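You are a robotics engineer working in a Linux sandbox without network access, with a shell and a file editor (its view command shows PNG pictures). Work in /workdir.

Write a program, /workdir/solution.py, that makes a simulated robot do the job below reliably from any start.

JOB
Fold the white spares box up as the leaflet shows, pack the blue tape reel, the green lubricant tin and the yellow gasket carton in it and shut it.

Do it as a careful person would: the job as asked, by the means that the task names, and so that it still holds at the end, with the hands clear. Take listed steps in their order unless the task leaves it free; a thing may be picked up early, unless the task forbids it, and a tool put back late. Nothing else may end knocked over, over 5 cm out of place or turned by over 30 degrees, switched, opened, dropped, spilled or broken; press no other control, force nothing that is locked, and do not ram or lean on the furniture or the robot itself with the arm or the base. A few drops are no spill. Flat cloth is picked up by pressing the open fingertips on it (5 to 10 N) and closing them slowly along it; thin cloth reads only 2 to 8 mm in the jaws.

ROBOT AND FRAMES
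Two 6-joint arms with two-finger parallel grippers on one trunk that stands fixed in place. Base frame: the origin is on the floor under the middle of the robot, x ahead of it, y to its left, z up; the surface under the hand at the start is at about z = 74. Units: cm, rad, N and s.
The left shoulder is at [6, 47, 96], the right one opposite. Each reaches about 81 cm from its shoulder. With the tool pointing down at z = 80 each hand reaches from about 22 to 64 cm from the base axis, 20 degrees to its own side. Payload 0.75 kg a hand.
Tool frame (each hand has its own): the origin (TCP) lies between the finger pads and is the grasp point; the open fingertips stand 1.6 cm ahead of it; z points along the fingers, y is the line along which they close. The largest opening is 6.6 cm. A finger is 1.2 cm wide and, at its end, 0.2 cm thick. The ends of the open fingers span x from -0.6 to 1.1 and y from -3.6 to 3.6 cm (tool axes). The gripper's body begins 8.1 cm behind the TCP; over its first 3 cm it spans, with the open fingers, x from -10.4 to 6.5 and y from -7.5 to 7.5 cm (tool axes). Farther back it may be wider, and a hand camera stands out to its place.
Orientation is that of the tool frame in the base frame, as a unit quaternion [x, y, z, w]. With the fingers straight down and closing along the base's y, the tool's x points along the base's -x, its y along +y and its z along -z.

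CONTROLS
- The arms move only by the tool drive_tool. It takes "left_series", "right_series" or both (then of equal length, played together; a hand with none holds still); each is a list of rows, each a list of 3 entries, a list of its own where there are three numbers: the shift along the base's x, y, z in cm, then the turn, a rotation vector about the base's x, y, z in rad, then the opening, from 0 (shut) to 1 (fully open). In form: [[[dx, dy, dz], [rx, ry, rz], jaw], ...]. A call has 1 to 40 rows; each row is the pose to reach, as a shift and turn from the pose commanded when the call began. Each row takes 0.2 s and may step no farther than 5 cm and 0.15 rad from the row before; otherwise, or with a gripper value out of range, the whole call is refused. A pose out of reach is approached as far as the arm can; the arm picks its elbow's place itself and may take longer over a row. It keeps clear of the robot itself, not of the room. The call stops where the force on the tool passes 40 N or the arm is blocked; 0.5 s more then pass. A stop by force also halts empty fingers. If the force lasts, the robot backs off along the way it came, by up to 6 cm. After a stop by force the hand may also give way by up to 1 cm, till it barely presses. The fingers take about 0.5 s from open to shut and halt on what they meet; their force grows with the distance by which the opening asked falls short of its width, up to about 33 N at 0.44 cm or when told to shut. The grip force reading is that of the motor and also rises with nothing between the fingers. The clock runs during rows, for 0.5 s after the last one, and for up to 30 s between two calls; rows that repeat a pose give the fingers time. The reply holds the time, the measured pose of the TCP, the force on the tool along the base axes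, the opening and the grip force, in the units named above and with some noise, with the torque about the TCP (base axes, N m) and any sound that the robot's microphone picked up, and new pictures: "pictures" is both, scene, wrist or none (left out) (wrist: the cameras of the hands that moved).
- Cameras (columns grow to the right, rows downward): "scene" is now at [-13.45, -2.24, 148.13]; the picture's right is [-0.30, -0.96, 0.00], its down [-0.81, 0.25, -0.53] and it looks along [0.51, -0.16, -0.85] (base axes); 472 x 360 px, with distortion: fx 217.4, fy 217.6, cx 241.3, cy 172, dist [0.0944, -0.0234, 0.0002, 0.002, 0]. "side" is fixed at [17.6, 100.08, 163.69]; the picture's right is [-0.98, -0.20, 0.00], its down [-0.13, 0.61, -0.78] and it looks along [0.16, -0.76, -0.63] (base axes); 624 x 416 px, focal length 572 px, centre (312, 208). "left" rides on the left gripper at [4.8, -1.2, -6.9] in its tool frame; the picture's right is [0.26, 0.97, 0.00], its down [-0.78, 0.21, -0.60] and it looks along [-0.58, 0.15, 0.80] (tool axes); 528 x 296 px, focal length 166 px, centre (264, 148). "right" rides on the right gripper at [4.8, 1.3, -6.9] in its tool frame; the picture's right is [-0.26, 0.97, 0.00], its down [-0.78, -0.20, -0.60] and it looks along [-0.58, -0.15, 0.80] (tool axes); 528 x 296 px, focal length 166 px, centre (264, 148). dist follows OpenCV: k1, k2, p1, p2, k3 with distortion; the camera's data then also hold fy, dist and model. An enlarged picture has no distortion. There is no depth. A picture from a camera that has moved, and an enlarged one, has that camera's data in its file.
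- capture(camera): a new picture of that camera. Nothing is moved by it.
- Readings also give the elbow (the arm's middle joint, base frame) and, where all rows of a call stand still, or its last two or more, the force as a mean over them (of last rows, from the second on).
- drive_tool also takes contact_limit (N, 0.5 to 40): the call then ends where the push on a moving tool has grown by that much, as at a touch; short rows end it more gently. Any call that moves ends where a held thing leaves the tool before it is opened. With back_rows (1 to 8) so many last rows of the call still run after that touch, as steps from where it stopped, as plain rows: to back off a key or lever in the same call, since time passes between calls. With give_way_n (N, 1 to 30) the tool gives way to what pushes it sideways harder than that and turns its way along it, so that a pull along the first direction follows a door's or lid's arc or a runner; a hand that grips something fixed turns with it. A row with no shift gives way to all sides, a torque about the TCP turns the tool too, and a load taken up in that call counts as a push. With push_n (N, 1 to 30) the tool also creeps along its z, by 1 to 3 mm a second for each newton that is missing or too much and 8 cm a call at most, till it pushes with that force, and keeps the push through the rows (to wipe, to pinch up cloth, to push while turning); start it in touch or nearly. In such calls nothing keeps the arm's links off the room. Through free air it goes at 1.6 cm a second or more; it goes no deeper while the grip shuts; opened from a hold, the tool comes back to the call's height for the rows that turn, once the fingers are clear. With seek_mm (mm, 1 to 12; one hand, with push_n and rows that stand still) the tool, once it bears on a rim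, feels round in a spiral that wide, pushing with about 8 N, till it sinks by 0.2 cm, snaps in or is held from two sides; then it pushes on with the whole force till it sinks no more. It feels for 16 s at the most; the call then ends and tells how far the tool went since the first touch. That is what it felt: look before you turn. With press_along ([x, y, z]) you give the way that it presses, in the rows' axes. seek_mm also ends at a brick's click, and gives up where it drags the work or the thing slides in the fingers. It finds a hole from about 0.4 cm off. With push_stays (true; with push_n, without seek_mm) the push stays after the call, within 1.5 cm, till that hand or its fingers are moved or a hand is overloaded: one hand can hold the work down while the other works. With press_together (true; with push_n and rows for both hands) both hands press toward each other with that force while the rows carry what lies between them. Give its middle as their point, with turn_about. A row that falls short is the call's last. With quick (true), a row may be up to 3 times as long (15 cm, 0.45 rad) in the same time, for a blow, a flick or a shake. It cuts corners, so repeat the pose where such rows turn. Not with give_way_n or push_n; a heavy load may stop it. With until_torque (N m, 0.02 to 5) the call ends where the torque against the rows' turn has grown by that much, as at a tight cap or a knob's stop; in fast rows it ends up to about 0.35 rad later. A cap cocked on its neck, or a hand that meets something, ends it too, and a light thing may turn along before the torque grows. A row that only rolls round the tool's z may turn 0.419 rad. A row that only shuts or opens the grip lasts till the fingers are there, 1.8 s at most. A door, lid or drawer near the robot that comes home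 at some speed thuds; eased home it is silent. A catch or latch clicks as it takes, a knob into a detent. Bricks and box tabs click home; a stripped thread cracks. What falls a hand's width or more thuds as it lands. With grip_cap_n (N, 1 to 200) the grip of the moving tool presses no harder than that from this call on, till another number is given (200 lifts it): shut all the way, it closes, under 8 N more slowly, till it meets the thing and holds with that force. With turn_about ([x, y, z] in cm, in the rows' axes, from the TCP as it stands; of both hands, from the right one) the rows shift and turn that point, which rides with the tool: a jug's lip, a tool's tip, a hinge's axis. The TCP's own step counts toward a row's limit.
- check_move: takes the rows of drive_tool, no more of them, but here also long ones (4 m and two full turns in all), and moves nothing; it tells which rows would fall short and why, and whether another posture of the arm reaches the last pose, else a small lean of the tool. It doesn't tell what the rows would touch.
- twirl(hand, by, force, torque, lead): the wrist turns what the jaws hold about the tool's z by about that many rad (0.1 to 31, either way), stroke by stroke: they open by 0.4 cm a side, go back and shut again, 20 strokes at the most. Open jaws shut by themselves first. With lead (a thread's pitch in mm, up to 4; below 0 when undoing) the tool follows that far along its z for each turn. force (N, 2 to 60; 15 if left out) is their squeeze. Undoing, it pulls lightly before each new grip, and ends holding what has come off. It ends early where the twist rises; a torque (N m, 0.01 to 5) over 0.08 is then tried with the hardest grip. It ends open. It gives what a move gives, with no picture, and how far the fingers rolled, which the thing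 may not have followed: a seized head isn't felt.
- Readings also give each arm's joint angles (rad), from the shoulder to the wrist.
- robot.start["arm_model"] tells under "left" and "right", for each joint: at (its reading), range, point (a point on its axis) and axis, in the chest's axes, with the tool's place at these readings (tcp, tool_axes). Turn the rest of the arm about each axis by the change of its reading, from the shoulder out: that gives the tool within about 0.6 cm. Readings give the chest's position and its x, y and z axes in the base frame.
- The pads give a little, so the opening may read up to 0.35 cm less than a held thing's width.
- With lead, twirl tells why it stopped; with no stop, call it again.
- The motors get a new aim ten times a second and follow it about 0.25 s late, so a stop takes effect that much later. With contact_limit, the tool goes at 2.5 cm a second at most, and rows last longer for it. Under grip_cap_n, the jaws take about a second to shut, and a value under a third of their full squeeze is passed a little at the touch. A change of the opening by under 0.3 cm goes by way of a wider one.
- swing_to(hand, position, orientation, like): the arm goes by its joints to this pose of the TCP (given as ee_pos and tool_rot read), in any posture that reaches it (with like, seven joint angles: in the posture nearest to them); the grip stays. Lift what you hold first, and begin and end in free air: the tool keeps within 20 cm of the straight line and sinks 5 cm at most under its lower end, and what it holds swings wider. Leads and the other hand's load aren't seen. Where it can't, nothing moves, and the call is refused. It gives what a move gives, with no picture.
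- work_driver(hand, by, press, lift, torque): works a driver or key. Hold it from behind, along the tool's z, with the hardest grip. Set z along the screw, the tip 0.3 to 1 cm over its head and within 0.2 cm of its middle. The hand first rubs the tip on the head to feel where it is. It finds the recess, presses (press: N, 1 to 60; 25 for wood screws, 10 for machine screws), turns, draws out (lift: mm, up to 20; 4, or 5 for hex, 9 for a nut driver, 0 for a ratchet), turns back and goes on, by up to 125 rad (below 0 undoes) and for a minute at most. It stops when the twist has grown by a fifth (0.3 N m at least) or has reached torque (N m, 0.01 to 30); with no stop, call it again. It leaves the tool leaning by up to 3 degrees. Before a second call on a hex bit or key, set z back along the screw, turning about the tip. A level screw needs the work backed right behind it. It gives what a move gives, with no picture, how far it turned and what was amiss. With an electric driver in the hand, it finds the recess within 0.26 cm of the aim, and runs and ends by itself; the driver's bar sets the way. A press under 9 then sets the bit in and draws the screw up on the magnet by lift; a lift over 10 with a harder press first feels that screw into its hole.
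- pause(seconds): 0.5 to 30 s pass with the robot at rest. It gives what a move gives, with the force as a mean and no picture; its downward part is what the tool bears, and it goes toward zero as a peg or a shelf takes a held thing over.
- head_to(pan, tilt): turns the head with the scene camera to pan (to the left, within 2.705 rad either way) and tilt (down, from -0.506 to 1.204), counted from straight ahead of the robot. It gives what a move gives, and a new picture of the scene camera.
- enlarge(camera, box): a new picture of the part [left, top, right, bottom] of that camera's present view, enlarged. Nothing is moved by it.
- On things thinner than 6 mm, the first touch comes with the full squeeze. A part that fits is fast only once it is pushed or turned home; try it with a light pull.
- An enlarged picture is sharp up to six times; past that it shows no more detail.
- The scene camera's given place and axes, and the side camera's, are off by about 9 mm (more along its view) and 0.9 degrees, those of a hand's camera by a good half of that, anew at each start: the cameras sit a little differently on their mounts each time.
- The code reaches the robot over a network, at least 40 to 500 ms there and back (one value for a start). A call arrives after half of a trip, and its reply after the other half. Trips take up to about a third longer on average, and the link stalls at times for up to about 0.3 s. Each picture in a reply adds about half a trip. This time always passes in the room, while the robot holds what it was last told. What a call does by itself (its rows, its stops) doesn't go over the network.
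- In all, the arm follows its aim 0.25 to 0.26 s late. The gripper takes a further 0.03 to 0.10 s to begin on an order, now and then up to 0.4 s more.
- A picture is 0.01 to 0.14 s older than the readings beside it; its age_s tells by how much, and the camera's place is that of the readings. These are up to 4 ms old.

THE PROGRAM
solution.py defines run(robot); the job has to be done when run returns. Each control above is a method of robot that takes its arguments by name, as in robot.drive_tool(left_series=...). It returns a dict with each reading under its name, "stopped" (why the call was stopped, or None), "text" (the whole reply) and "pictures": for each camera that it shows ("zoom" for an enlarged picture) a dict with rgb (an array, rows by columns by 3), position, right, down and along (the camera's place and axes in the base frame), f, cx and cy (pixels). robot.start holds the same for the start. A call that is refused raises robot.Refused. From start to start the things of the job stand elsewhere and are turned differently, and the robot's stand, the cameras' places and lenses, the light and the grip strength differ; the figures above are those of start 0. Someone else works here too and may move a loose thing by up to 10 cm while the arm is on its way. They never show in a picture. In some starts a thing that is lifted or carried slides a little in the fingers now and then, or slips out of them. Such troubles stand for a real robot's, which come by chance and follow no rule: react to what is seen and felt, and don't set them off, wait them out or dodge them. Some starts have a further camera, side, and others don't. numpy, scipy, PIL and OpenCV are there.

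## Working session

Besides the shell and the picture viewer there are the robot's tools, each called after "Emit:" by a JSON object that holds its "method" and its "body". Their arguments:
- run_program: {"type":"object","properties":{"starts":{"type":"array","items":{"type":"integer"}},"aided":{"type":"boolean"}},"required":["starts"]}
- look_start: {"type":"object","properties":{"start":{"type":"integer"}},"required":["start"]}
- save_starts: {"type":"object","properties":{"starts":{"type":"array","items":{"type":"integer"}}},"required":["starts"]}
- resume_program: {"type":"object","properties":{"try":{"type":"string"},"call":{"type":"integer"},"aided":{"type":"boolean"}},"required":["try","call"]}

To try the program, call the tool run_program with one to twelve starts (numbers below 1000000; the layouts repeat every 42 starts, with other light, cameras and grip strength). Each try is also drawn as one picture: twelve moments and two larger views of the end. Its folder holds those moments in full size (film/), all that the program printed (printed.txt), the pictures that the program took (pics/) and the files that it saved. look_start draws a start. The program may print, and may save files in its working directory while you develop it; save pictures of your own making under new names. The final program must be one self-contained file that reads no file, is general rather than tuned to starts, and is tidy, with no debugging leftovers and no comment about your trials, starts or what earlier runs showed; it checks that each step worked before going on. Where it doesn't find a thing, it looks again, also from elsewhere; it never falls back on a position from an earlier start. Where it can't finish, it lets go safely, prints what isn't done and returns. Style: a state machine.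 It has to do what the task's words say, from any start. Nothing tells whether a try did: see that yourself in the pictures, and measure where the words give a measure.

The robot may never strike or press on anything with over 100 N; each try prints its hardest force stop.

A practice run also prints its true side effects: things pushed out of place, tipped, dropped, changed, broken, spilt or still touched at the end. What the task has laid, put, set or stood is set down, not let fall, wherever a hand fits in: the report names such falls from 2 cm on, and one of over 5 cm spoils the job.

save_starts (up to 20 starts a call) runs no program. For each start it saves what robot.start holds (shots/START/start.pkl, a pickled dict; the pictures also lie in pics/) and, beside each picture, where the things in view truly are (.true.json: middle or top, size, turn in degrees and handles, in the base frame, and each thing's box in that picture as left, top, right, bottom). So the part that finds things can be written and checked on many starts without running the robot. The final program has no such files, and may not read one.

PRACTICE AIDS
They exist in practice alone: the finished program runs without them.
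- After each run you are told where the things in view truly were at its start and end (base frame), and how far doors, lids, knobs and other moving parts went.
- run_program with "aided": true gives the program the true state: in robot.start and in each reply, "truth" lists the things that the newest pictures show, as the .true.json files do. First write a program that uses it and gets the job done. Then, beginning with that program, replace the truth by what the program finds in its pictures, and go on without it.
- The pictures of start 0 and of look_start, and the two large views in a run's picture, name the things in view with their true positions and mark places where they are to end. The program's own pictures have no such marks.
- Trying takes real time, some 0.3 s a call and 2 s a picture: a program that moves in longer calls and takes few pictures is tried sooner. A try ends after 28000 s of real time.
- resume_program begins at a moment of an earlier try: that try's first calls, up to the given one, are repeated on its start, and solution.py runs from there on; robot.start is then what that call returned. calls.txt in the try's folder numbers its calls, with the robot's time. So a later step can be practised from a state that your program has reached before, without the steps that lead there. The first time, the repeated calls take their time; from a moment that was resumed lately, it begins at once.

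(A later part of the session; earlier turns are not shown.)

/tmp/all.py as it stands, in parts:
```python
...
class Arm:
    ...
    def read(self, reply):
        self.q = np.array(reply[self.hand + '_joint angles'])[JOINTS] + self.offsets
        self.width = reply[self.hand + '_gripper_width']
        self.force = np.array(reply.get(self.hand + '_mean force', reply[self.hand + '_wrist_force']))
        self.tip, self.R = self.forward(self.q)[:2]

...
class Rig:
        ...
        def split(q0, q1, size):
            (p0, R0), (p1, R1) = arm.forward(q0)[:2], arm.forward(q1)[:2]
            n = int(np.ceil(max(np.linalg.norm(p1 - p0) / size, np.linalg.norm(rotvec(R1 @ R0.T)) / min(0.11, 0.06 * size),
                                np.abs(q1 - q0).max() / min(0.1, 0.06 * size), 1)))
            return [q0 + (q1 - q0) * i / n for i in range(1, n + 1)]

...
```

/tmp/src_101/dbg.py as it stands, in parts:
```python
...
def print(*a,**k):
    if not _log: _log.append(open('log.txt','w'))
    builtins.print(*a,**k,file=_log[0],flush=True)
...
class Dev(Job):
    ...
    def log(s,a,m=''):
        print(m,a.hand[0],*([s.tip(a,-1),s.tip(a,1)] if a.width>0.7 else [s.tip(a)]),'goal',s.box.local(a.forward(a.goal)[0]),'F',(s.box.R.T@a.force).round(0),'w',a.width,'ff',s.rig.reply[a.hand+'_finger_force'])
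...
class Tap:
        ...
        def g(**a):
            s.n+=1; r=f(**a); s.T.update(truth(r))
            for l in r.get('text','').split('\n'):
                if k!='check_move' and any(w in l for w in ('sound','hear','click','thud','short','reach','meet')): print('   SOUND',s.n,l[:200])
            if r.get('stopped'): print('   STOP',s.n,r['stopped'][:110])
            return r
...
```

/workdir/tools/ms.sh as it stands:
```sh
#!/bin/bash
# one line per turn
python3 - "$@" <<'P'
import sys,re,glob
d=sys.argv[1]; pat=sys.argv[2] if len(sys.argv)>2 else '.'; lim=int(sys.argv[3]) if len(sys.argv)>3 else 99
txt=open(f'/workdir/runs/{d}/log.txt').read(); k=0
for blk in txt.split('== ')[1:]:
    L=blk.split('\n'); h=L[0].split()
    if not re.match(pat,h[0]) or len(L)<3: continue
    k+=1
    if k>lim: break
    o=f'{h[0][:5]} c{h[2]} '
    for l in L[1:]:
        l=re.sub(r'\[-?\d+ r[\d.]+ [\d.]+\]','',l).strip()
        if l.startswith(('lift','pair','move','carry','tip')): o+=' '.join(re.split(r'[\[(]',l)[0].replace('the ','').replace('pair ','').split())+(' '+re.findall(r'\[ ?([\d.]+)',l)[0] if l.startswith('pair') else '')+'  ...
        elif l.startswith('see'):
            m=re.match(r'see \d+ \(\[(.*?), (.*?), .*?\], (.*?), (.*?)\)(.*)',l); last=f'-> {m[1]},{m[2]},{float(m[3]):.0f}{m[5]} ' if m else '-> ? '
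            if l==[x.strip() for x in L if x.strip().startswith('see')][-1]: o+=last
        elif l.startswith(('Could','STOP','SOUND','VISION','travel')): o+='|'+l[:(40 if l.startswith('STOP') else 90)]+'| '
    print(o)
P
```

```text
truly, at the start (base frame, cm): white spares box middle [34.8, 11.9, 74.1], turned -88.0 degrees; blue tape reel middle [34.0, -9.1, 74.8], turned 68.0 degrees; white spares box inside top [35.0, 11.9, 74.3], turned -88.0 degrees; green lubricant tin middle [56.8, -10.0, 74.9], turned -111.0 degrees; yellow gasket carton middle [47.5, -4.2, 74.9], turned 52.0 degrees; white spares box left side middle [34.5, 23.2, 74.1], turned to 0.0 degrees (shut 90.0, open 0.0); white spares box left back ear middle [42.5, 23.5, 74.1], turned to 0.0 degrees (shut 90.0, open 0.0); white spares box back wall middle [42.9, 12.2, 74.1], turned to -0.0 degrees (shut 90.0, open 0.0); white spares box front wall middle [26.8, 11.6, 74.1], turned to -0.0 degrees (shut 90.0, open 0.0); white spares box left front ear middle [26.2, 22.9, 74.1], turned to -0.0 degrees (shut 90.0, open 0.0); white spares box left lid wing middle [50.4, 22.7, 74.1], turned to 0.0 degrees (shut 90.0, open 0.0); white spares box lid middle [50.5, 12.4, 74.1], turned to -0.0 degrees (shut 90.0, open 0.0); white spares box wall top middle [24.3, 11.6, 74.1], turned to -0.0 degrees (shut 90.0, open 0.0); white spares box inner wall middle [21.8, 11.5, 74.1], turned to -0.0 degrees (shut 90.0, open 0.0); white spares box right side middle [35.2, 0.6, 74.1], turned to 0.0 degrees (shut 90.0, open 0.0); white spares box right back ear middle [43.2, 0.9, 74.1], turned to 0.0 degrees (shut 90.0, open 0.0)
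truly, at the end (base frame, cm): white spares box middle [39.6, 7.1, 74.1], turned -10.0 degrees; blue tape reel middle [34.3, 7.3, 75.1], turned -34.0 degrees; white spares box inside top [39.7, 7.2, 74.3], turned -10.0 degrees; green lubricant tin middle [38.9, 10.9, 75.1], turned -5.0 degrees; yellow gasket carton middle [44.0, 5.3, 75.2], turned -9.0 degrees; clamp bridge middle [30.3, 45.0, 74.7], turned 0.0 degrees; clamp bridge middle [35.8, 45.0, 74.7], turned 0.0 degrees; black thumb knob middle [42.8, 41.8, 74.9], turned -90.0 degrees; white spares box lid flap middle [40.6, 12.6, 89.2], turned to 48.7 degrees (shut 90.0, open 0.0); cream impeller middle [32.3, -33.0, 75.0], turned -90.0 degrees; black diffuser middle [32.3, -24.2, 75.2], turned -90.0 degrees; black thumb knob middle [42.8, 48.2, 74.9], turned -90.0 degrees; white spares box left lid wing middle [32.2, 14.7, 82.9], turned to 93.7 degrees (shut 90.0, open 0.0); cream impeller middle [41.1, -33.0, 75.0], turned -73.0 degrees; black diffuser middle [41.1, -24.2, 75.2], turned -90.0 degrees; blue valve cap middle [50.0, 41.8, 75.7], turned -90.0 degrees
truly, parts that move: white spares box left side turns from 90 (shut) to 0 (open) degrees: 0 at the start, 0 to 159.6 on the way, 89.7 at the end; white spares box left back ear turns from 90 (shut) to 0 (open) degrees: 0 at the start, -74.9 to 154.7 on the way, 88.9 at the end; white spares box back wall turns from 90 (shut) to 0 (open) degrees: -0 at the start, -0.2 to 90.6 on the way, 54.2 at the end; white spares box front wall turns from 90 (shut) to 0 (open) degrees: -0 at the start, -0.3 to 90.7 on the way, 89.3 at the end; white spares box left front ear turns from 90 (shut) to 0 (open) degrees: -0 at the start, -75 to 158.9 on the way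, 89.5 at the end; white spares box left lid wing turns from 90 (shut) to 0 (open) degrees: 0 at the start, -0.2 to 162.9 on the way, 93.7 at the end; white spares box lid turns from 90 (shut) to 0 (open) degrees: -0 at the start, -0.4 to 79.5 on the way, 46.4 at the end; white spares box wall top turns from 90 (shut) to 0 (open) degrees: -0 at the start, -0.1 to 98.4 on the way, 93.7 at the end
close real 2460 survey1 clear5 sides11 ears7 crease5 front3 back3 wings6 tuck3 pack6 close9

start 14: the program ran to its end; ended at 3186 s after 1480 calls; force stops 3, the hardest at 48 N; side effects: none; picture: runs/092_start14/film.png
truly, at the start (base frame, cm): white spares box middle [37.3, 14.4, 74.1], turned -86.0 degrees; blue tape reel middle [27.9, -6.5, 74.8], turned -1.0 degrees; white spares box inside top [37.5, 14.4, 74.3], turned -86.0 degrees; green lubricant tin middle [47.1, -12.4, 74.9], turned 70.0 degrees; yellow gasket carton middle [35.9, -15.6, 74.9], turned -101.0 degrees; white spares box left side middle [36.6, 25.7, 74.1], turned to 0.0 degrees (shut 90.0, open 0.0); white spares box front wall middle [29.3, 13.9, 74.1], turned to -0.0 degrees (shut 90.0, open 0.0); white spares box back wall middle [45.4, 15.0, 74.1], turned to -0.0 degrees (shut 90.0, open 0.0); white spares box left front ear middle [28.3, 25.1, 74.1], turned to -0.0 degrees (shut 90.0, open 0.0); white spares box left back ear middle [44.6, 26.2, 74.1], turned to 0.0 degrees (shut 90.0, open 0.0); black diffuser middle [36.1, -29.2, 75.2], turned -90.0 degrees; white spares box wall top middle [26.8, 13.7, 74.1], turned to -0.0 degrees (shut 90.0, open 0.0); black diffuser middle [44.9, -29.2, 75.2], turned -90.0 degrees; white spares box inner wall middle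 [24.4, 13.5, 74.1], turned to 0.0 degrees (shut 90.0, open 0.0); black diffuser middle [27.3, -29.2, 75.2], turned -90.0 degrees; white spares box right side middle [38.1, 3.1, 74.1], turned to 0.0 degrees (shut 90.0, open 0.0)
truly, at the end (base frame, cm): white spares box middle [34.0, 8.2, 74.1], turned 4.0 degrees; blue tape reel middle [29.1, -19.2, 74.8], turned -11.0 degrees; white spares box inside top [34.0, 8.4, 74.3], turned 4.0 degrees; green lubricant tin middle [48.6, -14.8, 74.9], turned 68.0 degrees; yellow gasket carton middle [33.2, -13.0, 74.9], turned -87.0 degrees; black diffuser middle [36.1, -29.2, 75.2], turned -90.0 degrees; black diffuser middle [27.3, -29.2, 75.2], turned -90.0 degrees; cream impeller middle [36.1, -38.0, 75.0], turned -73.0 degrees; cream impeller middle [27.3, -38.0, 75.0], turned -90.0 degrees; black diffuser middle [44.9, -29.2, 75.2], turned -90.0 degrees; cream impeller middle [44.9, -38.0, 75.0], turned -56.0 degrees; black thumb knob middle [37.8, 36.8, 74.9], turned -90.0 degrees; clamp bridge middle [31.1, 40.7, 74.7], turned 2.0 degrees; black thumb knob middle [37.8, 43.2, 74.9], turned -90.0 degrees; clamp bridge middle [25.3, 40.0, 74.7], turned 0.0 degrees; blue valve cap middle [45.0, 36.8, 75.7], turned -90.0 degrees
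truly, parts that move: white spares box left side turns from 90 (shut) to 0 (open) degrees: 0 at the start, -0.1 to 158 on the way, 91 at the end; white spares box front wall turns from 90 (shut) to 0 (open) degrees: -0 at the start, -0.3 to 91.6 on the way, 53 at the end; white spares box back wall turns from 90 (shut) to 0 (open) degrees: -0 at the start, -0.9 to 4.2 on the way, 0.1 at the end; white spares box left front ear turns from 90 (shut) to 0 (open) degrees: -0 at the start, -70 to 158.8 on the way, 89.2 at the end; white spares box left back ear turns from 90 (shut) to 0 (open) degrees: 0 at the start, -70 to 154 on the way, 85.7 at the end; white spares box wall top turns from 90 (shut) to 0 (open) degrees: -0 at the start, -2.6 to 58.6 on the way, 27.2 at the end; white spares box inner wall turns from 90 (shut) to 0 (open) degrees: 0 at the start, -0.2 to 140.5 on the way, 72.6 at the end; white spares box right side turns from 90 (shut) to 0 (open) degrees: 0 at the start, 0 to 158.7 on the way, 91.3 at the end
front real 2739 survey1 clear3 sides8 ears6 crease8 front18

start 15: the program ran to its end; ended at 2186 s after 1015 calls; force stops 2, the hardest at 40 N; side effects: none; picture: runs/092_start15/film.png
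truly, at the start (base frame, cm): white spares box middle [37.0, 12.8, 74.1], turned -72.0 degrees; blue tape reel middle [35.0, -10.5, 74.8], turned -43.0 degrees; white spares box inside top [37.1, 12.9, 74.3], turned -72.0 degrees; green lubricant tin middle [54.0, -10.6, 74.9], turned 123.0 degrees; yellow gasket carton middle [26.2, -7.1, 74.9], turned 110.0 degrees; white spares box right front ear middle [32.5, -0.4, 74.1], turned to -0.0 degrees (shut 90.0, open 0.0); black diffuser middle [36.1, -29.2, 75.2], turned -90.0 degrees; black diffuser middle [27.3, -29.2, 75.2], turned -90.0 degrees; white spares box wall top middle [26.9, 9.7, 74.1], turned to -0.0 degrees (shut 90.0, open 0.0); white spares box front wall middle [29.2, 10.4, 74.1], turned to -0.0 degrees (shut 90.0, open 0.0); white spares box inner wall middle [24.5, 8.9, 74.1], turned to 0.0 degrees (shut 90.0, open 0.0); white spares box right side middle [40.4, 2.1, 74.1], turned to 0.0 degrees (shut 90.0, open 0.0); black diffuser middle [44.9, -29.2, 75.2], turned -90.0 degrees; white spares box left front ear middle [25.6, 21.1, 74.1], turned to -0.0 degrees (shut 90.0, open 0.0); white spares box left side middle [33.5, 23.6, 74.1], turned to 0.0 degrees (shut 90.0, open 0.0); white spares box right back ear middle [48.0, 4.5, 74.1], turned to 0.0 degrees (shut 90.0, open 0.0)
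truly, at the end (base frame, cm): white spares box middle [35.0, 1.3, 74.1], turned -9.0 degrees; blue tape reel middle [30.0, 1.8, 75.1], turned -78.0 degrees; white spares box inside top [35.0, 1.5, 74.3], turned -9.0 degrees; green lubricant tin middle [34.5, 4.4, 75.1], turned 99.0 degrees; yellow gasket carton middle [39.2, -0.3, 75.2], turned 171.0 degrees; clamp bridge middle [30.8, 40.0, 74.7], turned 0.0 degrees; black thumb knob middle [37.8, 36.8, 74.9], turned -90.0 degrees; black diffuser middle [36.1, -29.2, 75.2], turned -90.0 degrees; black diffuser middle [27.3, -29.2, 75.2], turned -90.0 degrees; black thumb knob middle [37.8, 43.2, 74.9], turned -90.0 degrees; clamp bridge middle [25.3, 40.0, 74.7], turned 0.0 degrees; cream impeller middle [36.1, -38.0, 75.0], turned -73.0 degrees; cream impeller middle [27.3, -38.0, 75.0], turned -90.0 degrees; blue valve cap middle [45.0, 36.8, 75.7], turned -90.0 degrees; blue valve cap middle [45.0, 43.2, 75.7], turned -90.0 degrees; black diffuser middle [44.9, -29.2, 75.2], turned -90.0 degrees
truly, parts that move: white spares box right front ear turns from 90 (shut) to 0 (open) degrees: -0 at the start, -68.6 to 159.4 on the way, 89.5 at the end; white spares box wall top turns from 90 (shut) to 0 (open) degrees: -0 at the start, -0.2 to 98.3 on the way, 83.2 at the end; white spares box front wall turns from 90 (shut) to 0 (open) degrees: -0 at the start, -0.3 to 90.6 on the way, 89.3 at the end; white spares box inner wall turns from 90 (shut) to 0 (open) degrees: 0 at the start, -0.7 to 110.5 on the way, 95.8 at the end; white spares box right side turns from 90 (shut) to 0 (open) degrees: 0 at the start, 0 to 157.6 on the way, 90 at the end; white spares box left front ear turns from 90 (shut) to 0 (open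) degrees: -0 at the start, -69.3 to 158.1 on the way, 89.5 at the end; white spares box left side turns from 90 (shut) to 0 (open) degrees: 0 at the start, 0 to 157.8 on the way, 90.1 at the end; white spares box right back ear turns from 90 (shut) to 0 (open) degrees: 0 at the start, -68.5 to 156 on the way, 89.3 at the end
done real 1861 survey1 clear4 sides4 ears6 crease8 front3 back3 wings9 tuck3 pack5 close2

start 17: the program ran to its end; ended at 410 s after 169 calls; force stops 0; side effects: none; picture: runs/092_start17/film.png
truly, at the start (base frame, cm): white spares box middle [34.8, 28.6, 74.1], turned -71.0 degrees; blue tape reel middle [37.3, 4.7, 74.8], turned -58.0 degrees; white spares box inside top [35.0, 28.6, 74.3], turned -71.0 degrees; green lubricant tin middle [47.2, 11.3, 74.9], turned -28.0 degrees; yellow gasket carton middle [57.6, 8.9, 74.9], turned -164.0 degrees; black thumb knob middle [37.8, 51.8, 74.9], turned -90.0 degrees; white spares box left back ear middle [38.7, 41.9, 74.1], turned to 0.0 degrees (shut 90.0, open 0.0); blue valve cap middle [45.0, 51.8, 75.7], turned -90.0 degrees; white spares box left side middle [31.2, 39.3, 74.1], turned to 0.0 degrees (shut 90.0, open 0.0); white spares box left lid wing middle [46.5, 43.4, 74.1], turned to 0.0 degrees (shut 90.0, open 0.0); black diffuser middle [36.1, -14.2, 75.2], turned -90.0 degrees; clamp bridge middle [30.8, 55.0, 74.7], turned 0.0 degrees; white spares box right front ear middle [30.6, 15.2, 74.1], turned to -0.0 degrees (shut 90.0, open 0.0); black thumb knob middle [37.8, 58.2, 74.9], turned -90.0 degrees; black diffuser middle [27.3, -14.2, 75.2], turned -90.0 degrees; blue valve cap middle [45.0, 58.2, 75.7], turned -90.0 degrees
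truly, at the end (base frame, cm): white spares box middle [34.8, 28.6, 74.1], turned -71.0 degrees; blue tape reel middle [32.0, -30.6, 74.8], turned -124.0 degrees; white spares box inside top [35.0, 28.6, 74.3], turned -71.0 degrees; green lubricant tin middle [52.8, 17.1, 74.9], turned -34.0 degrees; yellow gasket carton middle [43.6, -3.2, 74.9], turned -179.0 degrees; white spares box left side middle [31.2, 39.3, 74.1], turned to 0.0 degrees (shut 90.0, open 0.0); white spares box left back ear middle [38.7, 41.9, 74.1], turned to 0.0 degrees (shut 90.0, open 0.0); white spares box left front ear middle [23.3, 36.6, 74.1], turned to -0.0 degrees (shut 90.0, open 0.0); cream impeller middle [36.1, -23.0, 75.0], turned -73.0 degrees; cream impeller middle [27.3, -23.0, 75.0], turned -90.0 degrees; black thumb knob middle [37.8, 51.8, 74.9], turned -90.0 degrees; white spares box front wall middle [27.2, 26.0, 74.1], turned to -0.0 degrees (shut 90.0, open 0.0); white spares box back wall middle [42.4, 31.2, 74.1], turned to -0.0 degrees (shut 90.0, open 0.0); clamp bridge middle [30.8, 55.0, 74.7], turned 0.0 degrees; white spares box wall top middle [24.8, 25.2, 74.1], turned to -0.0 degrees (shut 90.0, open 0.0); clamp bridge middle [25.3, 55.0, 74.7], turned 0.0 degrees
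truly, parts that move: white spares box left back ear turns from 90 (shut) to 0 (open) degrees: 0 at the start, 0 to 0 on the way, 0 at the end; white spares box left side turns from 90 (shut) to 0 (open) degrees: 0 at the start, 0 to 0 on the way, 0 at the end; white spares box left lid wing turns from 90 (shut) to 0 (open) degrees: 0 at the start, 0 to 0 on the way, 0 at the end; white spares box right front ear turns from 90 (shut) to 0 (open) degrees: -0 at the start, -0 to -0 on the way, -0 at the end; white spares box right side turns from 90 (shut) to 0 (open) degrees: 0 at the start, 0 to 0 on the way, 0 at the end; white spares box right back ear turns from 90 (shut) to 0 (open) degrees: 0 at the start, 0 to 0 on the way, 0 at the end; white spares box left front ear turns from 90 (shut) to 0 (open) degrees: -0 at the start, -0 to -0 on the way, -0 at the end; white spares box back wall turns from 90 (shut) to 0 (open) degrees: -0 at the start, -0 to -0 on the way, -0 at the end
clear real 381 survey1 clear14

start 18: the program ran to its end; ended at 2356 s after 1150 calls; force stops 0; side effects: none; picture: runs/092_start18/film.png
truly, at the start (base frame, cm): white spares box middle [23.6, 16.1, 74.1], turned -76.0 degrees; blue tape reel middle [36.5, -0.1, 74.8], turned -78.0 degrees; white spares box inside top [23.8, 16.2, 74.3], turned -76.0 degrees; green lubricant tin middle [50.9, 5.4, 74.9], turned 4.0 degrees; yellow gasket carton middle [45.3, -2.3, 74.9], turned 170.0 degrees; blue valve cap middle [46.8, 46.8, 75.7], turned -90.0 degrees; blue valve cap middle [40.0, 46.8, 75.7], turned -90.0 degrees; blue valve cap middle [46.8, 53.2, 75.7], turned -90.0 degrees; blue valve cap middle [40.0, 53.2, 75.7], turned -90.0 degrees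; black thumb knob middle [32.8, 46.8, 74.9], turned -90.0 degrees; white spares box left lid wing middle [36.5, 30.0, 74.1], turned to 0.0 degrees (shut 90.0, open 0.0); white spares box right side middle [26.4, 5.2, 74.1], turned to 0.0 degrees (shut 90.0, open 0.0); white spares box right front ear middle [18.4, 3.1, 74.1], turned to -0.0 degrees (shut 90.0, open 0.0); white spares box right back ear middle [34.1, 7.2, 74.1], turned to 0.0 degrees (shut 90.0, open 0.0); black thumb knob middle [32.8, 53.2, 74.9], turned -90.0 degrees; black diffuser middle [31.1, -19.2, 75.2], turned -90.0 degrees
truly, at the end (base frame, cm): white spares box middle [34.1, 2.1, 74.1], turned -6.0 degrees; blue tape reel middle [29.3, 2.6, 75.1], turned -180.0 degrees; white spares box inside top [34.1, 2.3, 74.3], turned -6.0 degrees; green lubricant tin middle [33.7, 5.3, 75.1], turned -35.0 degrees; yellow gasket carton middle [38.1, 1.2, 75.2], turned 175.0 degrees; cream impeller middle [31.1, -28.0, 75.0], turned -73.0 degrees; black thumb knob middle [32.8, 46.8, 74.9], turned -90.0 degrees; blue valve cap middle [40.0, 46.8, 75.7], turned -90.0 degrees; cream impeller middle [39.9, -28.0, 75.0], turned -56.0 degrees; cream impeller middle [22.3, -28.0, 75.0], turned -90.0 degrees; clamp bridge middle [25.8, 50.0, 74.7], turned 0.0 degrees; black diffuser middle [31.1, -19.2, 75.2], turned -90.0 degrees; black thumb knob middle [32.8, 53.2, 74.9], turned -90.0 degrees; blue valve cap middle [40.0, 53.2, 75.7], turned -90.0 degrees; blue valve cap middle [46.8, 46.8, 75.7], turned -90.0 degrees; black diffuser middle [39.9, -19.2, 75.2], turned -90.0 degrees
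truly, parts that move: white spares box left lid wing turns from 90 (shut) to 0 (open) degrees: 0 at the start, 0 to 162.9 on the way, 93.7 at the end; white spares box right side turns from 90 (shut) to 0 (open) degrees: 0 at the start, 0 to 160.4 on the way, 90.9 at the end; white spares box right front ear turns from 90 (shut) to 0 (open) degrees: -0 at the start, -77.7 to 154.9 on the way, 89.6 at the end; white spares box right back ear turns from 90 (shut) to 0 (open) degrees: 0 at the start, -77.6 to 152.2 on the way, 89.4 at the end; white spares box left back ear turns from 90 (shut) to 0 (open) degrees: 0 at the start, -76.1 to 153.2 on the way, 89.4 at the end; white spares box right lid wing turns from 90 (shut) to 0 (open) degrees: 0 at the start, 0 to 165 on the way, 95.4 at the end; white spares box lid turns from 90 (shut) to 0 (open) degrees: -0 at the start, -0.4 to 93.7 on the way, 93.7 at the end; white spares box back wall turns from 90 (shut) to 0 (open) degrees: -0 at the start, -0.5 to 90.6 on the way, 87.1 at the end
done real 2170 survey1 clear5 sides8 ears7 crease10 front3 back3 wings5 tuck3 pack10 close2

start 19: the program ran to its end; ended at 1895 s after 951 calls; force stops 0; side effects: none; picture: runs/092_start19/film.png
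truly, at the start (base frame, cm): white spares box middle [37.6, 15.1, 74.1], turned -96.0 degrees; blue tape reel middle [34.3, -8.6, 74.8], turned 19.0 degrees; white spares box inside top [37.7, 15.0, 74.3], turned -96.0 degrees; green lubricant tin middle [55.9, -4.4, 74.9], turned 64.0 degrees; yellow gasket carton middle [45.2, -10.5, 74.9], turned 121.0 degrees; white spares box back wall middle [45.6, 14.2, 74.1], turned to -0.0 degrees (shut 90.0, open 0.0); white spares box front wall middle [29.5, 16.0, 74.1], turned to -0.0 degrees (shut 90.0, open 0.0); white spares box left side middle [38.8, 26.3, 74.1], turned to 0.0 degrees (shut 90.0, open 0.0); white spares box wall top middle [27.1, 16.2, 74.1], turned to -0.0 degrees (shut 90.0, open 0.0); white spares box left back ear middle [46.8, 25.4, 74.1], turned to 0.0 degrees (shut 90.0, open 0.0); white spares box right side middle [36.3, 3.8, 74.1], turned to 0.0 degrees (shut 90.0, open 0.0); white spares box left front ear middle [30.6, 27.2, 74.1], turned to -0.0 degrees (shut 90.0, open 0.0); white spares box inner wall middle [24.6, 16.5, 74.1], turned to 0.0 degrees (shut 90.0, open 0.0); white spares box right back ear middle [44.2, 2.9, 74.1], turned to 0.0 degrees (shut 90.0, open 0.0); white spares box lid middle [53.1, 13.3, 74.1], turned to -0.0 degrees (shut 90.0, open 0.0); white spares box right front ear middle [28.1, 4.8, 74.1], turned to -0.0 degrees (shut 90.0, open 0.0)
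truly, at the end (base frame, cm): white spares box middle [35.0, 1.0, 74.1], turned -9.0 degrees; blue tape reel middle [30.5, 1.7, 75.1], turned -73.0 degrees; white spares box inside top [35.0, 1.1, 74.3], turned -9.0 degrees; green lubricant tin middle [35.0, 4.2, 75.1], turned 9.0 degrees; yellow gasket carton middle [39.3, -0.6, 75.2], turned 171.0 degrees; black diffuser middle [27.3, -29.2, 75.2], turned -90.0 degrees; black diffuser middle [36.1, -29.2, 75.2], turned -90.0 degrees; clamp bridge middle [30.8, 40.0, 74.7], turned 0.0 degrees; black thumb knob middle [37.8, 36.8, 74.9], turned -90.0 degrees; cream impeller middle [27.3, -38.0, 75.0], turned -90.0 degrees; cream impeller middle [36.1, -38.0, 75.0], turned -73.0 degrees; black thumb knob middle [37.8, 43.2, 74.9], turned -90.0 degrees; clamp bridge middle [25.3, 40.0, 74.7], turned 0.0 degrees; blue valve cap middle [45.0, 36.8, 75.7], turned -90.0 degrees; blue valve cap middle [45.0, 43.2, 75.7], turned -90.0 degrees; black diffuser middle [44.9, -29.2, 75.2], turned -90.0 degrees
truly, parts that move: white spares box back wall turns from 90 (shut) to 0 (open) degrees: -0 at the start, -0.1 to 90.6 on the way, 87.1 at the end; white spares box front wall turns from 90 (shut) to 0 (open) degrees: -0 at the start, -0.4 to 90.6 on the way, 89.3 at the end; white spares box left side turns from 90 (shut) to 0 (open) degrees: 0 at the start, 0 to 158.7 on the way, 90.1 at the end; white spares box wall top turns from 90 (shut) to 0 (open) degrees: -0 at the start, -0 to 98.1 on the way, 83.4 at the end; white spares box left back ear turns from 90 (shut) to 0 (open) degrees: 0 at the start, -72.1 to 154.7 on the way, 89.3 at the end; white spares box right side turns from 90 (shut) to 0 (open) degrees: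 0 at the start, 0 to 158.2 on the way, 90.1 at the end; white spares box left front ear turns from 90 (shut) to 0 (open) degrees: -0 at the start, -72.2 to 159.7 on the way, 89.5 at the end; white spares box inner wall turns from 90 (shut) to 0 (open) degrees: 0 at the start, 0 to 109.8 on the way, 95.6 at the end
done real 1712 survey1 clear4 sides8 ears6 crease4 front2 back3 wings5 tuck3 pack6 close2

start 21: the program ran to its end; ended at 1646 s after 853 calls; force stops 0; side effects: none; picture: runs/092_start21/film.png
truly, at the start (base frame, cm): white spares box middle [31.5, 13.8, 74.1], turned -94.0 degrees; blue tape reel middle [25.3, -5.8, 74.8], turned -47.0 degrees; white spares box inside top [31.7, 13.8, 74.3], turned -94.0 degrees; green lubricant tin middle [54.7, -3.0, 74.9], turned 178.0 degrees; yellow gasket carton middle [41.7, -11.3, 74.9], turned 110.0 degrees; white spares box right back ear middle [38.7, 1.9, 74.1], turned to 0.0 degrees (shut 90.0, open 0.0); white spares box right side middle [30.7, 2.5, 74.1], turned to 0.0 degrees (shut 90.0, open 0.0); black diffuser middle [36.1, -29.2, 75.2], turned -90.0 degrees; black diffuser middle [27.3, -29.2, 75.2], turned -90.0 degrees; white spares box right front ear middle [22.4, 3.2, 74.1], turned to -0.0 degrees (shut 90.0, open 0.0); white spares box right lid wing middle [46.6, 2.3, 74.1], turned to 0.0 degrees (shut 90.0, open 0.0); black diffuser middle [44.9, -29.2, 75.2], turned -90.0 degrees; white spares box front wall middle [23.5, 14.4, 74.1], turned to -0.0 degrees (shut 90.0, open 0.0); white spares box left side middle [32.4, 25.1, 74.1], turned to 0.0 degrees (shut 90.0, open 0.0); white spares box back wall middle [39.6, 13.2, 74.1], turned to -0.0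 degrees (shut 90.0, open 0.0); white spares box wall top middle [21.0, 14.6, 74.1], turned to -0.0 degrees (shut 90.0, open 0.0)
truly, at the end (base frame, cm): white spares box middle [34.9, 2.3, 74.1], turned -8.0 degrees; blue tape reel middle [30.0, 2.7, 75.1], turned -57.0 degrees; white spares box inside top [34.9, 2.5, 74.3], turned -8.0 degrees; green lubricant tin middle [34.5, 5.4, 75.1], turned 134.0 degrees; yellow gasket carton middle [39.1, 0.9, 75.2], turned 172.0 degrees; clamp bridge middle [30.8, 40.0, 74.7], turned 0.0 degrees; black diffuser middle [27.3, -29.2, 75.2], turned -90.0 degrees; black diffuser middle [36.1, -29.2, 75.2], turned -90.0 degrees; black thumb knob middle [37.8, 36.8, 74.9], turned -90.0 degrees; clamp bridge middle [25.3, 40.0, 74.7], turned 0.0 degrees; black thumb knob middle [37.8, 43.2, 74.9], turned -90.0 degrees; cream impeller middle [27.3, -38.0, 75.0], turned -90.0 degrees; cream impeller middle [36.1, -38.0, 75.0], turned -73.0 degrees; blue valve cap middle [45.0, 36.8, 75.7], turned -90.0 degrees; blue valve cap middle [45.0, 43.2, 75.7], turned -90.0 degrees; black diffuser middle [44.9, -29.2, 75.2], turned -90.0 degrees
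truly, parts that move: white spares box right back ear turns from 90 (shut) to 0 (open) degrees: 0 at the start, -75.6 to 154.5 on the way, 89.4 at the end; white spares box right side turns from 90 (shut) to 0 (open) degrees: 0 at the start, -0.1 to 159.8 on the way, 90.7 at the end; white spares box right front ear turns from 90 (shut) to 0 (open) degrees: -0 at the start, -75.7 to 155.8 on the way, 89.6 at the end; white spares box right lid wing turns from 90 (shut) to 0 (open) degrees: 0 at the start, 0 to 164.3 on the way, 95.1 at the end; white spares box front wall turns from 90 (shut) to 0 (open) degrees: -0 at the start, -0.2 to 90.7 on the way, 89.3 at the end; white spares box left side turns from 90 (shut) to 0 (open) degrees: 0 at the start, 0 to 158.4 on the way, 89.3 at the end; white spares box back wall turns from 90 (shut) to 0 (open) degrees: -0 at the start, -0.1 to 90.6 on the way, 87.2 at the end; white spares box wall top turns from 90 (shut) to 0 (open) degrees: -0 at the start, -0 to 98 on the way, 83.7 at the end
done real 1581 survey1 clear4 sides5 ears7 crease5 front2 back3 wings5 tuck3 pack6 close2

start 22: the program ran to its end; ended at 2035 s after 1025 calls; force stops 0; side effects: none; picture: runs/092_start22/film.png
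truly, at the start (base frame, cm): white spares box middle [32.1, 12.5, 74.1], turned -97.0 degrees; blue tape reel middle [25.4, -13.8, 74.8], turned 92.0 degrees; white spares box inside top [32.3, 12.5, 74.3], turned -97.0 degrees; green lubricant tin middle [35.5, -8.8, 74.9], turned -105.0 degrees; yellow gasket carton middle [57.2, -9.3, 74.9], turned -163.0 degrees; white spares box right back ear middle [38.6, 0.3, 74.1], turned to 0.0 degrees (shut 90.0, open 0.0); white spares box right side middle [30.7, 1.3, 74.1], turned to 0.0 degrees (shut 90.0, open 0.0); white spares box left side middle [33.5, 23.8, 74.1], turned to 0.0 degrees (shut 90.0, open 0.0); white spares box left back ear middle [41.5, 22.7, 74.1], turned to 0.0 degrees (shut 90.0, open 0.0); white spares box back wall middle [40.1, 11.5, 74.1], turned to -0.0 degrees (shut 90.0, open 0.0); black diffuser middle [36.1, -29.2, 75.2], turned -90.0 degrees; white spares box left front ear middle [25.3, 24.8, 74.1], turned to -0.0 degrees (shut 90.0, open 0.0); white spares box right lid wing middle [46.6, 0.4, 74.1], turned to 0.0 degrees (shut 90.0, open 0.0); black diffuser middle [27.3, -29.2, 75.2], turned -90.0 degrees; white spares box right front ear middle [22.5, 2.4, 74.1], turned to -0.0 degrees (shut 90.0, open 0.0); white spares box left lid wing middle [49.2, 20.7, 74.1], turned to 0.0 degrees (shut 90.0, open 0.0)
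truly, at the end (base frame, cm): white spares box middle [34.8, 2.0, 74.1], turned -9.0 degrees; blue tape reel middle [29.9, 2.9, 75.1], turned 88.0 degrees; white spares box inside top [34.8, 2.1, 74.3], turned -9.0 degrees; green lubricant tin middle [34.9, 5.1, 75.1], turned -158.0 degrees; yellow gasket carton middle [39.2, 0.2, 75.2], turned 172.0 degrees; clamp bridge middle [30.8, 40.0, 74.7], turned 0.0 degrees; black thumb knob middle [37.8, 36.8, 74.9], turned -90.0 degrees; black thumb knob middle [37.8, 43.2, 74.9], turned -90.0 degrees; black diffuser middle [36.1, -29.2, 75.2], turned -90.0 degrees; black diffuser middle [27.3, -29.2, 75.2], turned -90.0 degrees; clamp bridge middle [25.3, 40.0, 74.7], turned 0.0 degrees; blue valve cap middle [45.0, 36.8, 75.7], turned -90.0 degrees; cream impeller middle [36.1, -38.0, 75.0], turned -73.0 degrees; cream impeller middle [27.3, -38.0, 75.0], turned -90.0 degrees; blue valve cap middle [45.0, 43.2, 75.7], turned -90.0 degrees; black diffuser middle [44.9, -29.2, 75.2], turned -90.0 degrees
truly, parts that move: white spares box right back ear turns from 90 (shut) to 0 (open) degrees: 0 at the start, -65.8 to 158.2 on the way, 89.4 at the end; white spares box right side turns from 90 (shut) to 0 (open) degrees: 0 at the start, 0 to 156.8 on the way, 90.5 at the end; white spares box left side turns from 90 (shut) to 0 (open) degrees: 0 at the start, 0 to 160 on the way, 90.9 at the end; white spares box left back ear turns from 90 (shut) to 0 (open) degrees: 0 at the start, -76.5 to 154 on the way, 89.4 at the end; white spares box back wall turns from 90 (shut) to 0 (open) degrees: -0 at the start, -0.4 to 90.6 on the way, 87.2 at the end; white spares box left front ear turns from 90 (shut) to 0 (open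) degrees: -0 at the start, -76.5 to 159.3 on the way, 89.6 at the end; white spares box right lid wing turns from 90 (shut) to 0 (open) degrees: 0 at the start, 0 to 159.4 on the way, 92.4 at the end; white spares box right front ear turns from 90 (shut) to 0 (open) degrees: -0 at the start, -65.9 to 158.9 on the way, 89.6 at the end
done real 1823 survey1 clear4 sides8 ears7 crease8 front2 back3 wings7 tuck3 pack4 close2

start 24: the program ran to its end; ended at 1920 s after 973 calls; force stops 0; side effects: none; picture: runs/092_start24/film.png
truly, at the start (base frame, cm): white spares box middle [36.0, 18.0, 74.1], turned -67.0 degrees; blue tape reel middle [29.1, -8.9, 74.8], turned 101.0 degrees; white spares box inside top [36.1, 18.0, 74.3], turned -67.0 degrees; green lubricant tin middle [45.1, -1.4, 74.9], turned -123.0 degrees; yellow gasket carton middle [55.3, 6.7, 74.9], turned -69.0 degrees; white spares box left lid wing middle [46.6, 33.6, 74.1], turned to 0.0 degrees (shut 90.0, open 0.0); white spares box left back ear middle [38.9, 31.5, 74.1], turned to 0.0 degrees (shut 90.0, open 0.0); white spares box lid middle [50.3, 24.1, 74.1], turned to -0.0 degrees (shut 90.0, open 0.0); blue valve cap middle [46.8, 41.8, 75.7], turned -90.0 degrees; white spares box back wall middle [43.4, 21.1, 74.1], turned to -0.0 degrees (shut 90.0, open 0.0); blue valve cap middle [40.0, 41.8, 75.7], turned -90.0 degrees; white spares box lid flap middle [56.9, 26.9, 74.1], turned to 0.0 degrees (shut 90.0, open 0.0); white spares box left side middle [31.5, 28.4, 74.1], turned to 0.0 degrees (shut 90.0, open 0.0); black thumb knob middle [32.8, 41.8, 74.9], turned -90.0 degrees; blue valve cap middle [46.8, 48.2, 75.7], turned -90.0 degrees;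 blue valve cap middle [40.0, 48.2, 75.7], turned -90.0 degrees
truly, at the end (base frame, cm): white spares box middle [34.9, 2.2, 74.1], turned -7.0 degrees; blue tape reel middle [30.2, 2.5, 75.1], turned -2.0 degrees; white spares box inside top [34.9, 2.4, 74.3], turned -7.0 degrees; green lubricant tin middle [34.3, 5.1, 75.1], turned -122.0 degrees; yellow gasket carton middle [39.4, 0.7, 75.2], turned 173.0 degrees; blue valve cap middle [40.0, 41.8, 75.7], turned -90.0 degrees; black thumb knob middle [32.8, 41.8, 74.9], turned -90.0 degrees; cream impeller middle [31.1, -33.0, 75.0], turned -73.0 degrees; black diffuser middle [31.1, -24.2, 75.2], turned -90.0 degrees; blue valve cap middle [40.0, 48.2, 75.7], turned -90.0 degrees; cream impeller middle [39.9, -33.0, 75.0], turned -56.0 degrees; black thumb knob middle [32.8, 48.2, 74.9], turned -90.0 degrees; clamp bridge middle [25.8, 45.0, 74.7], turned 0.0 degrees; cream impeller middle [22.3, -33.0, 75.0], turned -90.0 degrees; black diffuser middle [39.9, -24.2, 75.2], turned -90.0 degrees; blue valve cap middle [46.8, 41.8, 75.7], turned -90.0 degrees
truly, parts that move: white spares box left lid wing turns from 90 (shut) to 0 (open) degrees: 0 at the start, 0 to 159.4 on the way, 91.6 at the end; white spares box left back ear turns from 90 (shut) to 0 (open) degrees: 0 at the start, -72.6 to 154.7 on the way, 89.4 at the end; white spares box lid turns from 90 (shut) to 0 (open) degrees: -0 at the start, -0.3 to 94.1 on the way, 94.1 at the end; white spares box back wall turns from 90 (shut) to 0 (open) degrees: -0 at the start, -0.4 to 90.6 on the way, 87.1 at the end; white spares box lid flap turns from 90 (shut) to 0 (open) degrees: 0 at the start, 0 to 96.8 on the way, 85.4 at the end; white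 spares box left side turns from 90 (shut) to 0 (open) degrees: 0 at the start, 0 to 158.8 on the way, 91.1 at the end; white spares box right front ear turns from 90 (shut) to 0 (open) degrees: -0 at the start, -75.8 to 158.8 on the way, 89.6 at the end; white spares box right side turns from 90 (shut) to 0 (open) degrees: 0 at the start, 0 to 159.8 on the way, 90.1 at the end
done real 1808 survey1 clear5 sides8 ears7 crease5 front3 back3 wings5 tuck3 pack4 close2
```

```bash
cd /workdir; echo "## 13"; tools/ms.sh 092_start13 crease 9 | cut -c1-230; echo "## 14"; tools/ms.sh 092_start14 'crease|front' 11 | cut -c1-230; echo "## 17"; grep -E "move|Could|None" runs/092_start17/log.txt | sed -E 's/\s+/ /g; s/spin.*//' | cut -c1-120
```

```text
## 13
creas c344 carry box right 1.9 -> 34.9,4.7,0 |VISION err [-0.  -0.   0.7  0. ] {} 0s| 
creas c353 lift inner right 1.5 -> 34.6,4.8,0 inner 7 |VISION err [-0.1 -0.1  0.3  0. ] {} 1s| 
creas c370 crease front wall right 3.2 -> 33.8,5.6,9 sideL 87 earFR 85 front 20 top 4 inner 9 |VISION err [-0.1 -0.1  0.1  0. ] {} 5s| 
creas c395 crease front wall right 2.8 -> 33.3,6.1,13 front 22 top 4 inner 9 |VISION err [-0.  -0.1  0.1  0. ] {} 5s| 
creas c419 carry box left 0.1 -> 34.8,4.9,0 |VISION err [-0.   0.   0.2  0. ] {} 0s| 
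creas c431 crease front wall right 2.2 -> 34.4,5.2,2 front 24 top 5 inner 9 |VISION err [-0.1 -0.   0.2  0. ] {'top': -4} 6s| 
creas c459 crease front wall right 2.3 -> 33.9,5.8,5 front 24 top 5 inner 9 |VISION err [-0.1 -0.   0.5  0. ] {'top': -4} 5s| 
creas c487 crease front wall right 2.5 -> 33.5,6.1,6 front 24 top 5 inner 9 |VISION err [-0.  -0.   0.5  0. ] {'top': -4} 6s| 
creas c514 crease front wall right 2.7 -> 33.1,6.6,11 front 25 top 5 inner 9 |VISION err [-0.1  0.   0.2  0. ] {} 6s| 
## 14
creas c452 carry box left 1.4 -> 34.0,9.2,0 |VISION err [0.  0.  0.6 0. ] {} 0s| 
creas c464 lift inner left 1.3 -> 34.2,9.7,-3 inner 1 |VISION err [0.  0.1 0.3 0. ] {} 1s| 
creas c482 carry box left 0.7 -> 34.2,4.9,0 |VISION err [ 0.1  0.1 -0.   0. ] {} 0s| 
creas c496 lift inner right 1.6 -> 34.2,5.7,-1 inner 4 |VISION err [0.1 0.  0.4 0. ] {} 1s| 
creas c515 fold inner right 3.8 -> 34.5,6.4,-5 inner 7 |VISION err [0.1 0.  0.4 0. ] {} 1s| 
creas c547 crease front wall right 2.7 -> 33.8,7.1,4 front 0 top -1 inner 23 |VISION err [-0.  -0.1  0.5  0. ] {'top': 6, 'inner': -13} 5s| 
creas c577 crease front wall right 2.7 -> 33.4,7.4,3 front 20 top 1 inner 49 |VISION err [ 0.  -0.1  0.4  0. ] {'inner': -36, 'top': 34} 6s| 
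front c605 carry box left 0.3 -> 34.9,2.1,2 |VISION err [0.1 0.1 0.6 0. ] {} 0s| 
front c618 roll front wall right 10.9 -> 34.3,5.7,1 earFR 94 earFL 93 front 52 top 2 inner 43 |VISION err [0.1 0.1 0.1 0. ] {'inner': -7, 'front': 4, 'earFL': -8, 'earFR': -4} 5s| 
front c687 roll front wall right 11.3 |STOP 727 stopped in row 1 (right hand): | |STOP 733 stopped in row 4 (right hand): | -> 34.2,7.4,0 earFR 90 earFL 89 front 53 top 1 inner 83 |VISION err [0.  0.  0.6 0. ] {'inner': -15, 'top'
front c756 carry box left 0.2 -> 35.4,1.8,3 |VISION err [0.1 0.  0.  0. ] {} 0s| 
## 17
== survey call 0 t 0 real 0 spot None
 move blue tape reel right 4.0 [38.08 4.59 74.06] -> [ 32. -31. 74.06] 
 move green lubricant tin left 14.7 [48.07 11.09 74.06] -> [39.5 -2.5 74.06] 
Could not clear the work place: the green lubricant tin was not gripped
 move green lubricant tin left 14.7 [47.52 10.68 74.06] -> [39.5 -2.5 74.06] 
Could not clear the work place: the green lubricant tin has moved
 move yellow gasket carton left 20.5 [58.27 8.52 74.06] -> [44. -4. 74.06] 
 move yellow gasket carton right 3.5 [43.71 -3.66 74.06] -> [ 57.5 -32.5 74.06] 
Could not clear the work place: the yellow gasket carton is not where it was
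 move yellow gasket carton right 3.5 [43.91 -3.64 74.06] -> [ 57.5 -32.5 74.06] 
Could not clear the work place: the yellow gasket carton is not where it was
 move yellow gasket carton right 3.5 [43.91 -3.65 74.06] -> [ 57.5 -32.5 74.06] 
Could not clear the work place: the yellow gasket carton is not where it was
 move yellow gasket carton right 3.5 [43.92 -3.64 74.06] -> [ 57.5 -32.5 74.06] 
Could not clear the work place: the yellow gasket carton is not where it was
 move yellow gasket carton right 3.5 [43.91 -3.64 74.06] -> [ 57.5 -32.5 74.06] 
Could not clear the work place: the yellow gasket carton is not where it was
 move yellow gasket carton right 3.5 [43.9 -3.65 74.06] -> [ 57.5 -32.5 74.06] 
Could not clear the work place: the yellow gasket carton is not where it was
 move yellow gasket carton right 3.5 [43.92 -3.64 74.06] -> [ 57.5 -32.5 74.06] 
Could not clear the work place: the yellow gasket carton is not where it was
 move yellow gasket carton right 3.5 [43.92 -3.64 74.06] -> [ 57.5 -32.5 74.06] 
Could not clear the work place: the yellow gasket carton is not where it was
 move yellow gasket carton right 3.5 [43.91 -3.64 74.06] -> [ 57.5 -32.5 74.06] 
Could not clear the work place: the yellow gasket carton is not where it was
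 move yellow gasket carton right 3.5 [43.9 -3.66 74.06] -> [ 57.5 -32.5 74.06] 
Could not clear the work place: the yellow gasket carton is not where it was
```

```bash
cd /workdir; cat > /tmp/cr.py <<'E'
import sys,re
for d in sys.argv[2:]:
    txt=open(f'/workdir/runs/{d}/log.txt').read(); k=0
    for b in txt.split('== ')[1:]:
        if 'pair crease' not in b: continue
        k+=1
        if k>int(sys.argv[1]): break
        L=[re.sub(r'\s+',' ',l).replace('[ ','[').replace(' ]',']').replace('. ',' ').replace('.]',']').strip() for l in b.split('\n')]
        p=[l for l in L if 'pair crease' in l][0]; st=''.join(l for l in L if l.startswith('['))
        G=re.findall(r'\[(.*?)\] \[(.*?)\] \[(.*?)\] \[(.*?)\]',st)
        see=[l for l in L if l.startswith('see')][-1]
        print(d[9:],re.sub(r'.*wall (\w+) \[.*?\] (\[.*?\]) hold (\[.*?\]) (\[.*?\]).*',r'\1 \2 \4',p),'|',' '.join(f"({g[2]} F{g[3].split()[1]})" for g in G[3:7]),'|',re.sub(r'.*\), ?|.*\) ','',see))
E
python3 /tmp/cr.py 2 $(cd runs; ls -d 092_start*) | cut -c1-210; python3 - <<'E'
import cv2,numpy as np,glob
fs=sorted(glob.glob('/workdir/runs/092_start17/pics/*right.png'))[-2:]+sorted(glob.glob('/workdir/runs/092_start17/pics/*left.png'))[-4:]
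o=np.zeros((2*296,3*528,3),np.uint8)
for i,f in enumerate(fs): o[i//3*296:i//3*296+296,i%3*528:i%3*528+528]=cv2.imread(f)
cv2.imwrite('/tmp/a.png',cv2.resize(o,None,fx=0.7,fy=0.7,interpolation=cv2.INTER_AREA)); print([f[-14:] for f in fs])
E
```

```text
13 right [5.5 -1 0] [0 -0.59 -0.81] | (-9.7 4.5 F-8) (-9.3 4.7 F-14) (-8.9 4.6 F-18) (-8.3 4.7 F-17) | sideL 87 earFR 85 front 20 top 4 inner 9
13 right [5.5 -1 0] [0 -0.59 -0.81] | (-9.8 4.4 F-5) (-9.4 4.7 F-12) (-8.9 4.7 F-15) (-8.9 4.4 F-16) | front 22 top 4 inner 9
14 right [5.5 -1 0] [0 -0.59 -0.81] | (-9.7 4.5 F-4) (-8.4 5 F-2) (-8.8 4.7 F-4) (-8.4 4.6 F-5) | front 0 top -1 inner 23
14 right [5.5 -1 -8] [0 -0.59 -0.81] | (-9.5 5.2 F-9) (-8.2 5.9 F-8) (-8.5 4.8 F-7) (-8.6 4.3 F-7) | front 20 top 1 inner 49
15 right [5.5 -1 0] [0 -0.59 -0.81] | (-9.7 4.7 F-8) (-9.3 4.9 F-17) (-8.8 5 F-17) (-8.1 4.9 F-22) | sideR 87 earFR 85 front 24 top 23 inner 14
18 right [5.5 -1 0] [0 -0.59 -0.81] | (-9.4 5 F-8) (-9.1 5.2 F-15) (-8.5 5.1 F-14) (-8.1 5.1 F-19) | earFL 87 front 25 top 21 inner 14
18 right [5.5 -1 0] [0 -0.59 -0.81] | (-9.6 4.8 F-7) (-8.9 5 F-10) (-8.7 5 F-11) (-8 5 F-19) | front 26 top 23 inner 15
19 right [5.5 -1 0] [0 -0.59 -0.81] | (-9.6 4.8 F-12) (-8.9 5 F-14) (-8.4 4.9 F-12) (-8 4.8 F-19) | sideR 89 earFL 85 front 23 top 25 inner 11
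21 right [5.5 -1 0] [0 -0.59 -0.81] | (-9.7 4.8 F-9) (-9.3 4.9 F-16) (-8.8 5 F-16) (-8.4 4.9 F-20) | front 24 top 19 inner 17
22 right [5.5 -1 0] [0 -0.59 -0.81] | (-9.7 4.8 F-10) (-9.1 5 F-15) (-8.5 5.1 F-11) (-8 5 F-13) | sideL 84 earFL 81 front 21 top 26 inner 9
24 right [5.5 -1 0] [0 -0.59 -0.81] | (-9.6 4.8 F-8) (-9.2 5 F-14) (-8.7 5 F-15) (-8.1 5 F-16) | sideR 88 earFR 85 front 22 top 22 inner 13
6 right [5.5 -1 0] [0 -0.59 -0.81] | (-9.8 4.6 F-6) (-9.4 4.8 F-14) (-8.7 5 F-15) (-8.2 4.8 F-19) | front 22 top 22 inner 14
7 right [5.5 -1 0] [0 -0.59 -0.81] | (-9.7 4.8 F-10) (-9.3 4.9 F-14) (-8.9 5 F-15) (-8.3 4.9 F-17) | front 22 top 23 inner 13
9 right [5.5 -1 0] [0 -0.59 -0.81] | (-9.7 5 F-12) (-8.8 5.1 F-15) (-8.5 5.1 F-13) (-8 5 F-18) | front 22 top 27 inner 11
['/189_right.png', '/197_right.png', 's/071_left.png', 's/086_left.png', 's/093_left.png', 's/112_left.png']
```

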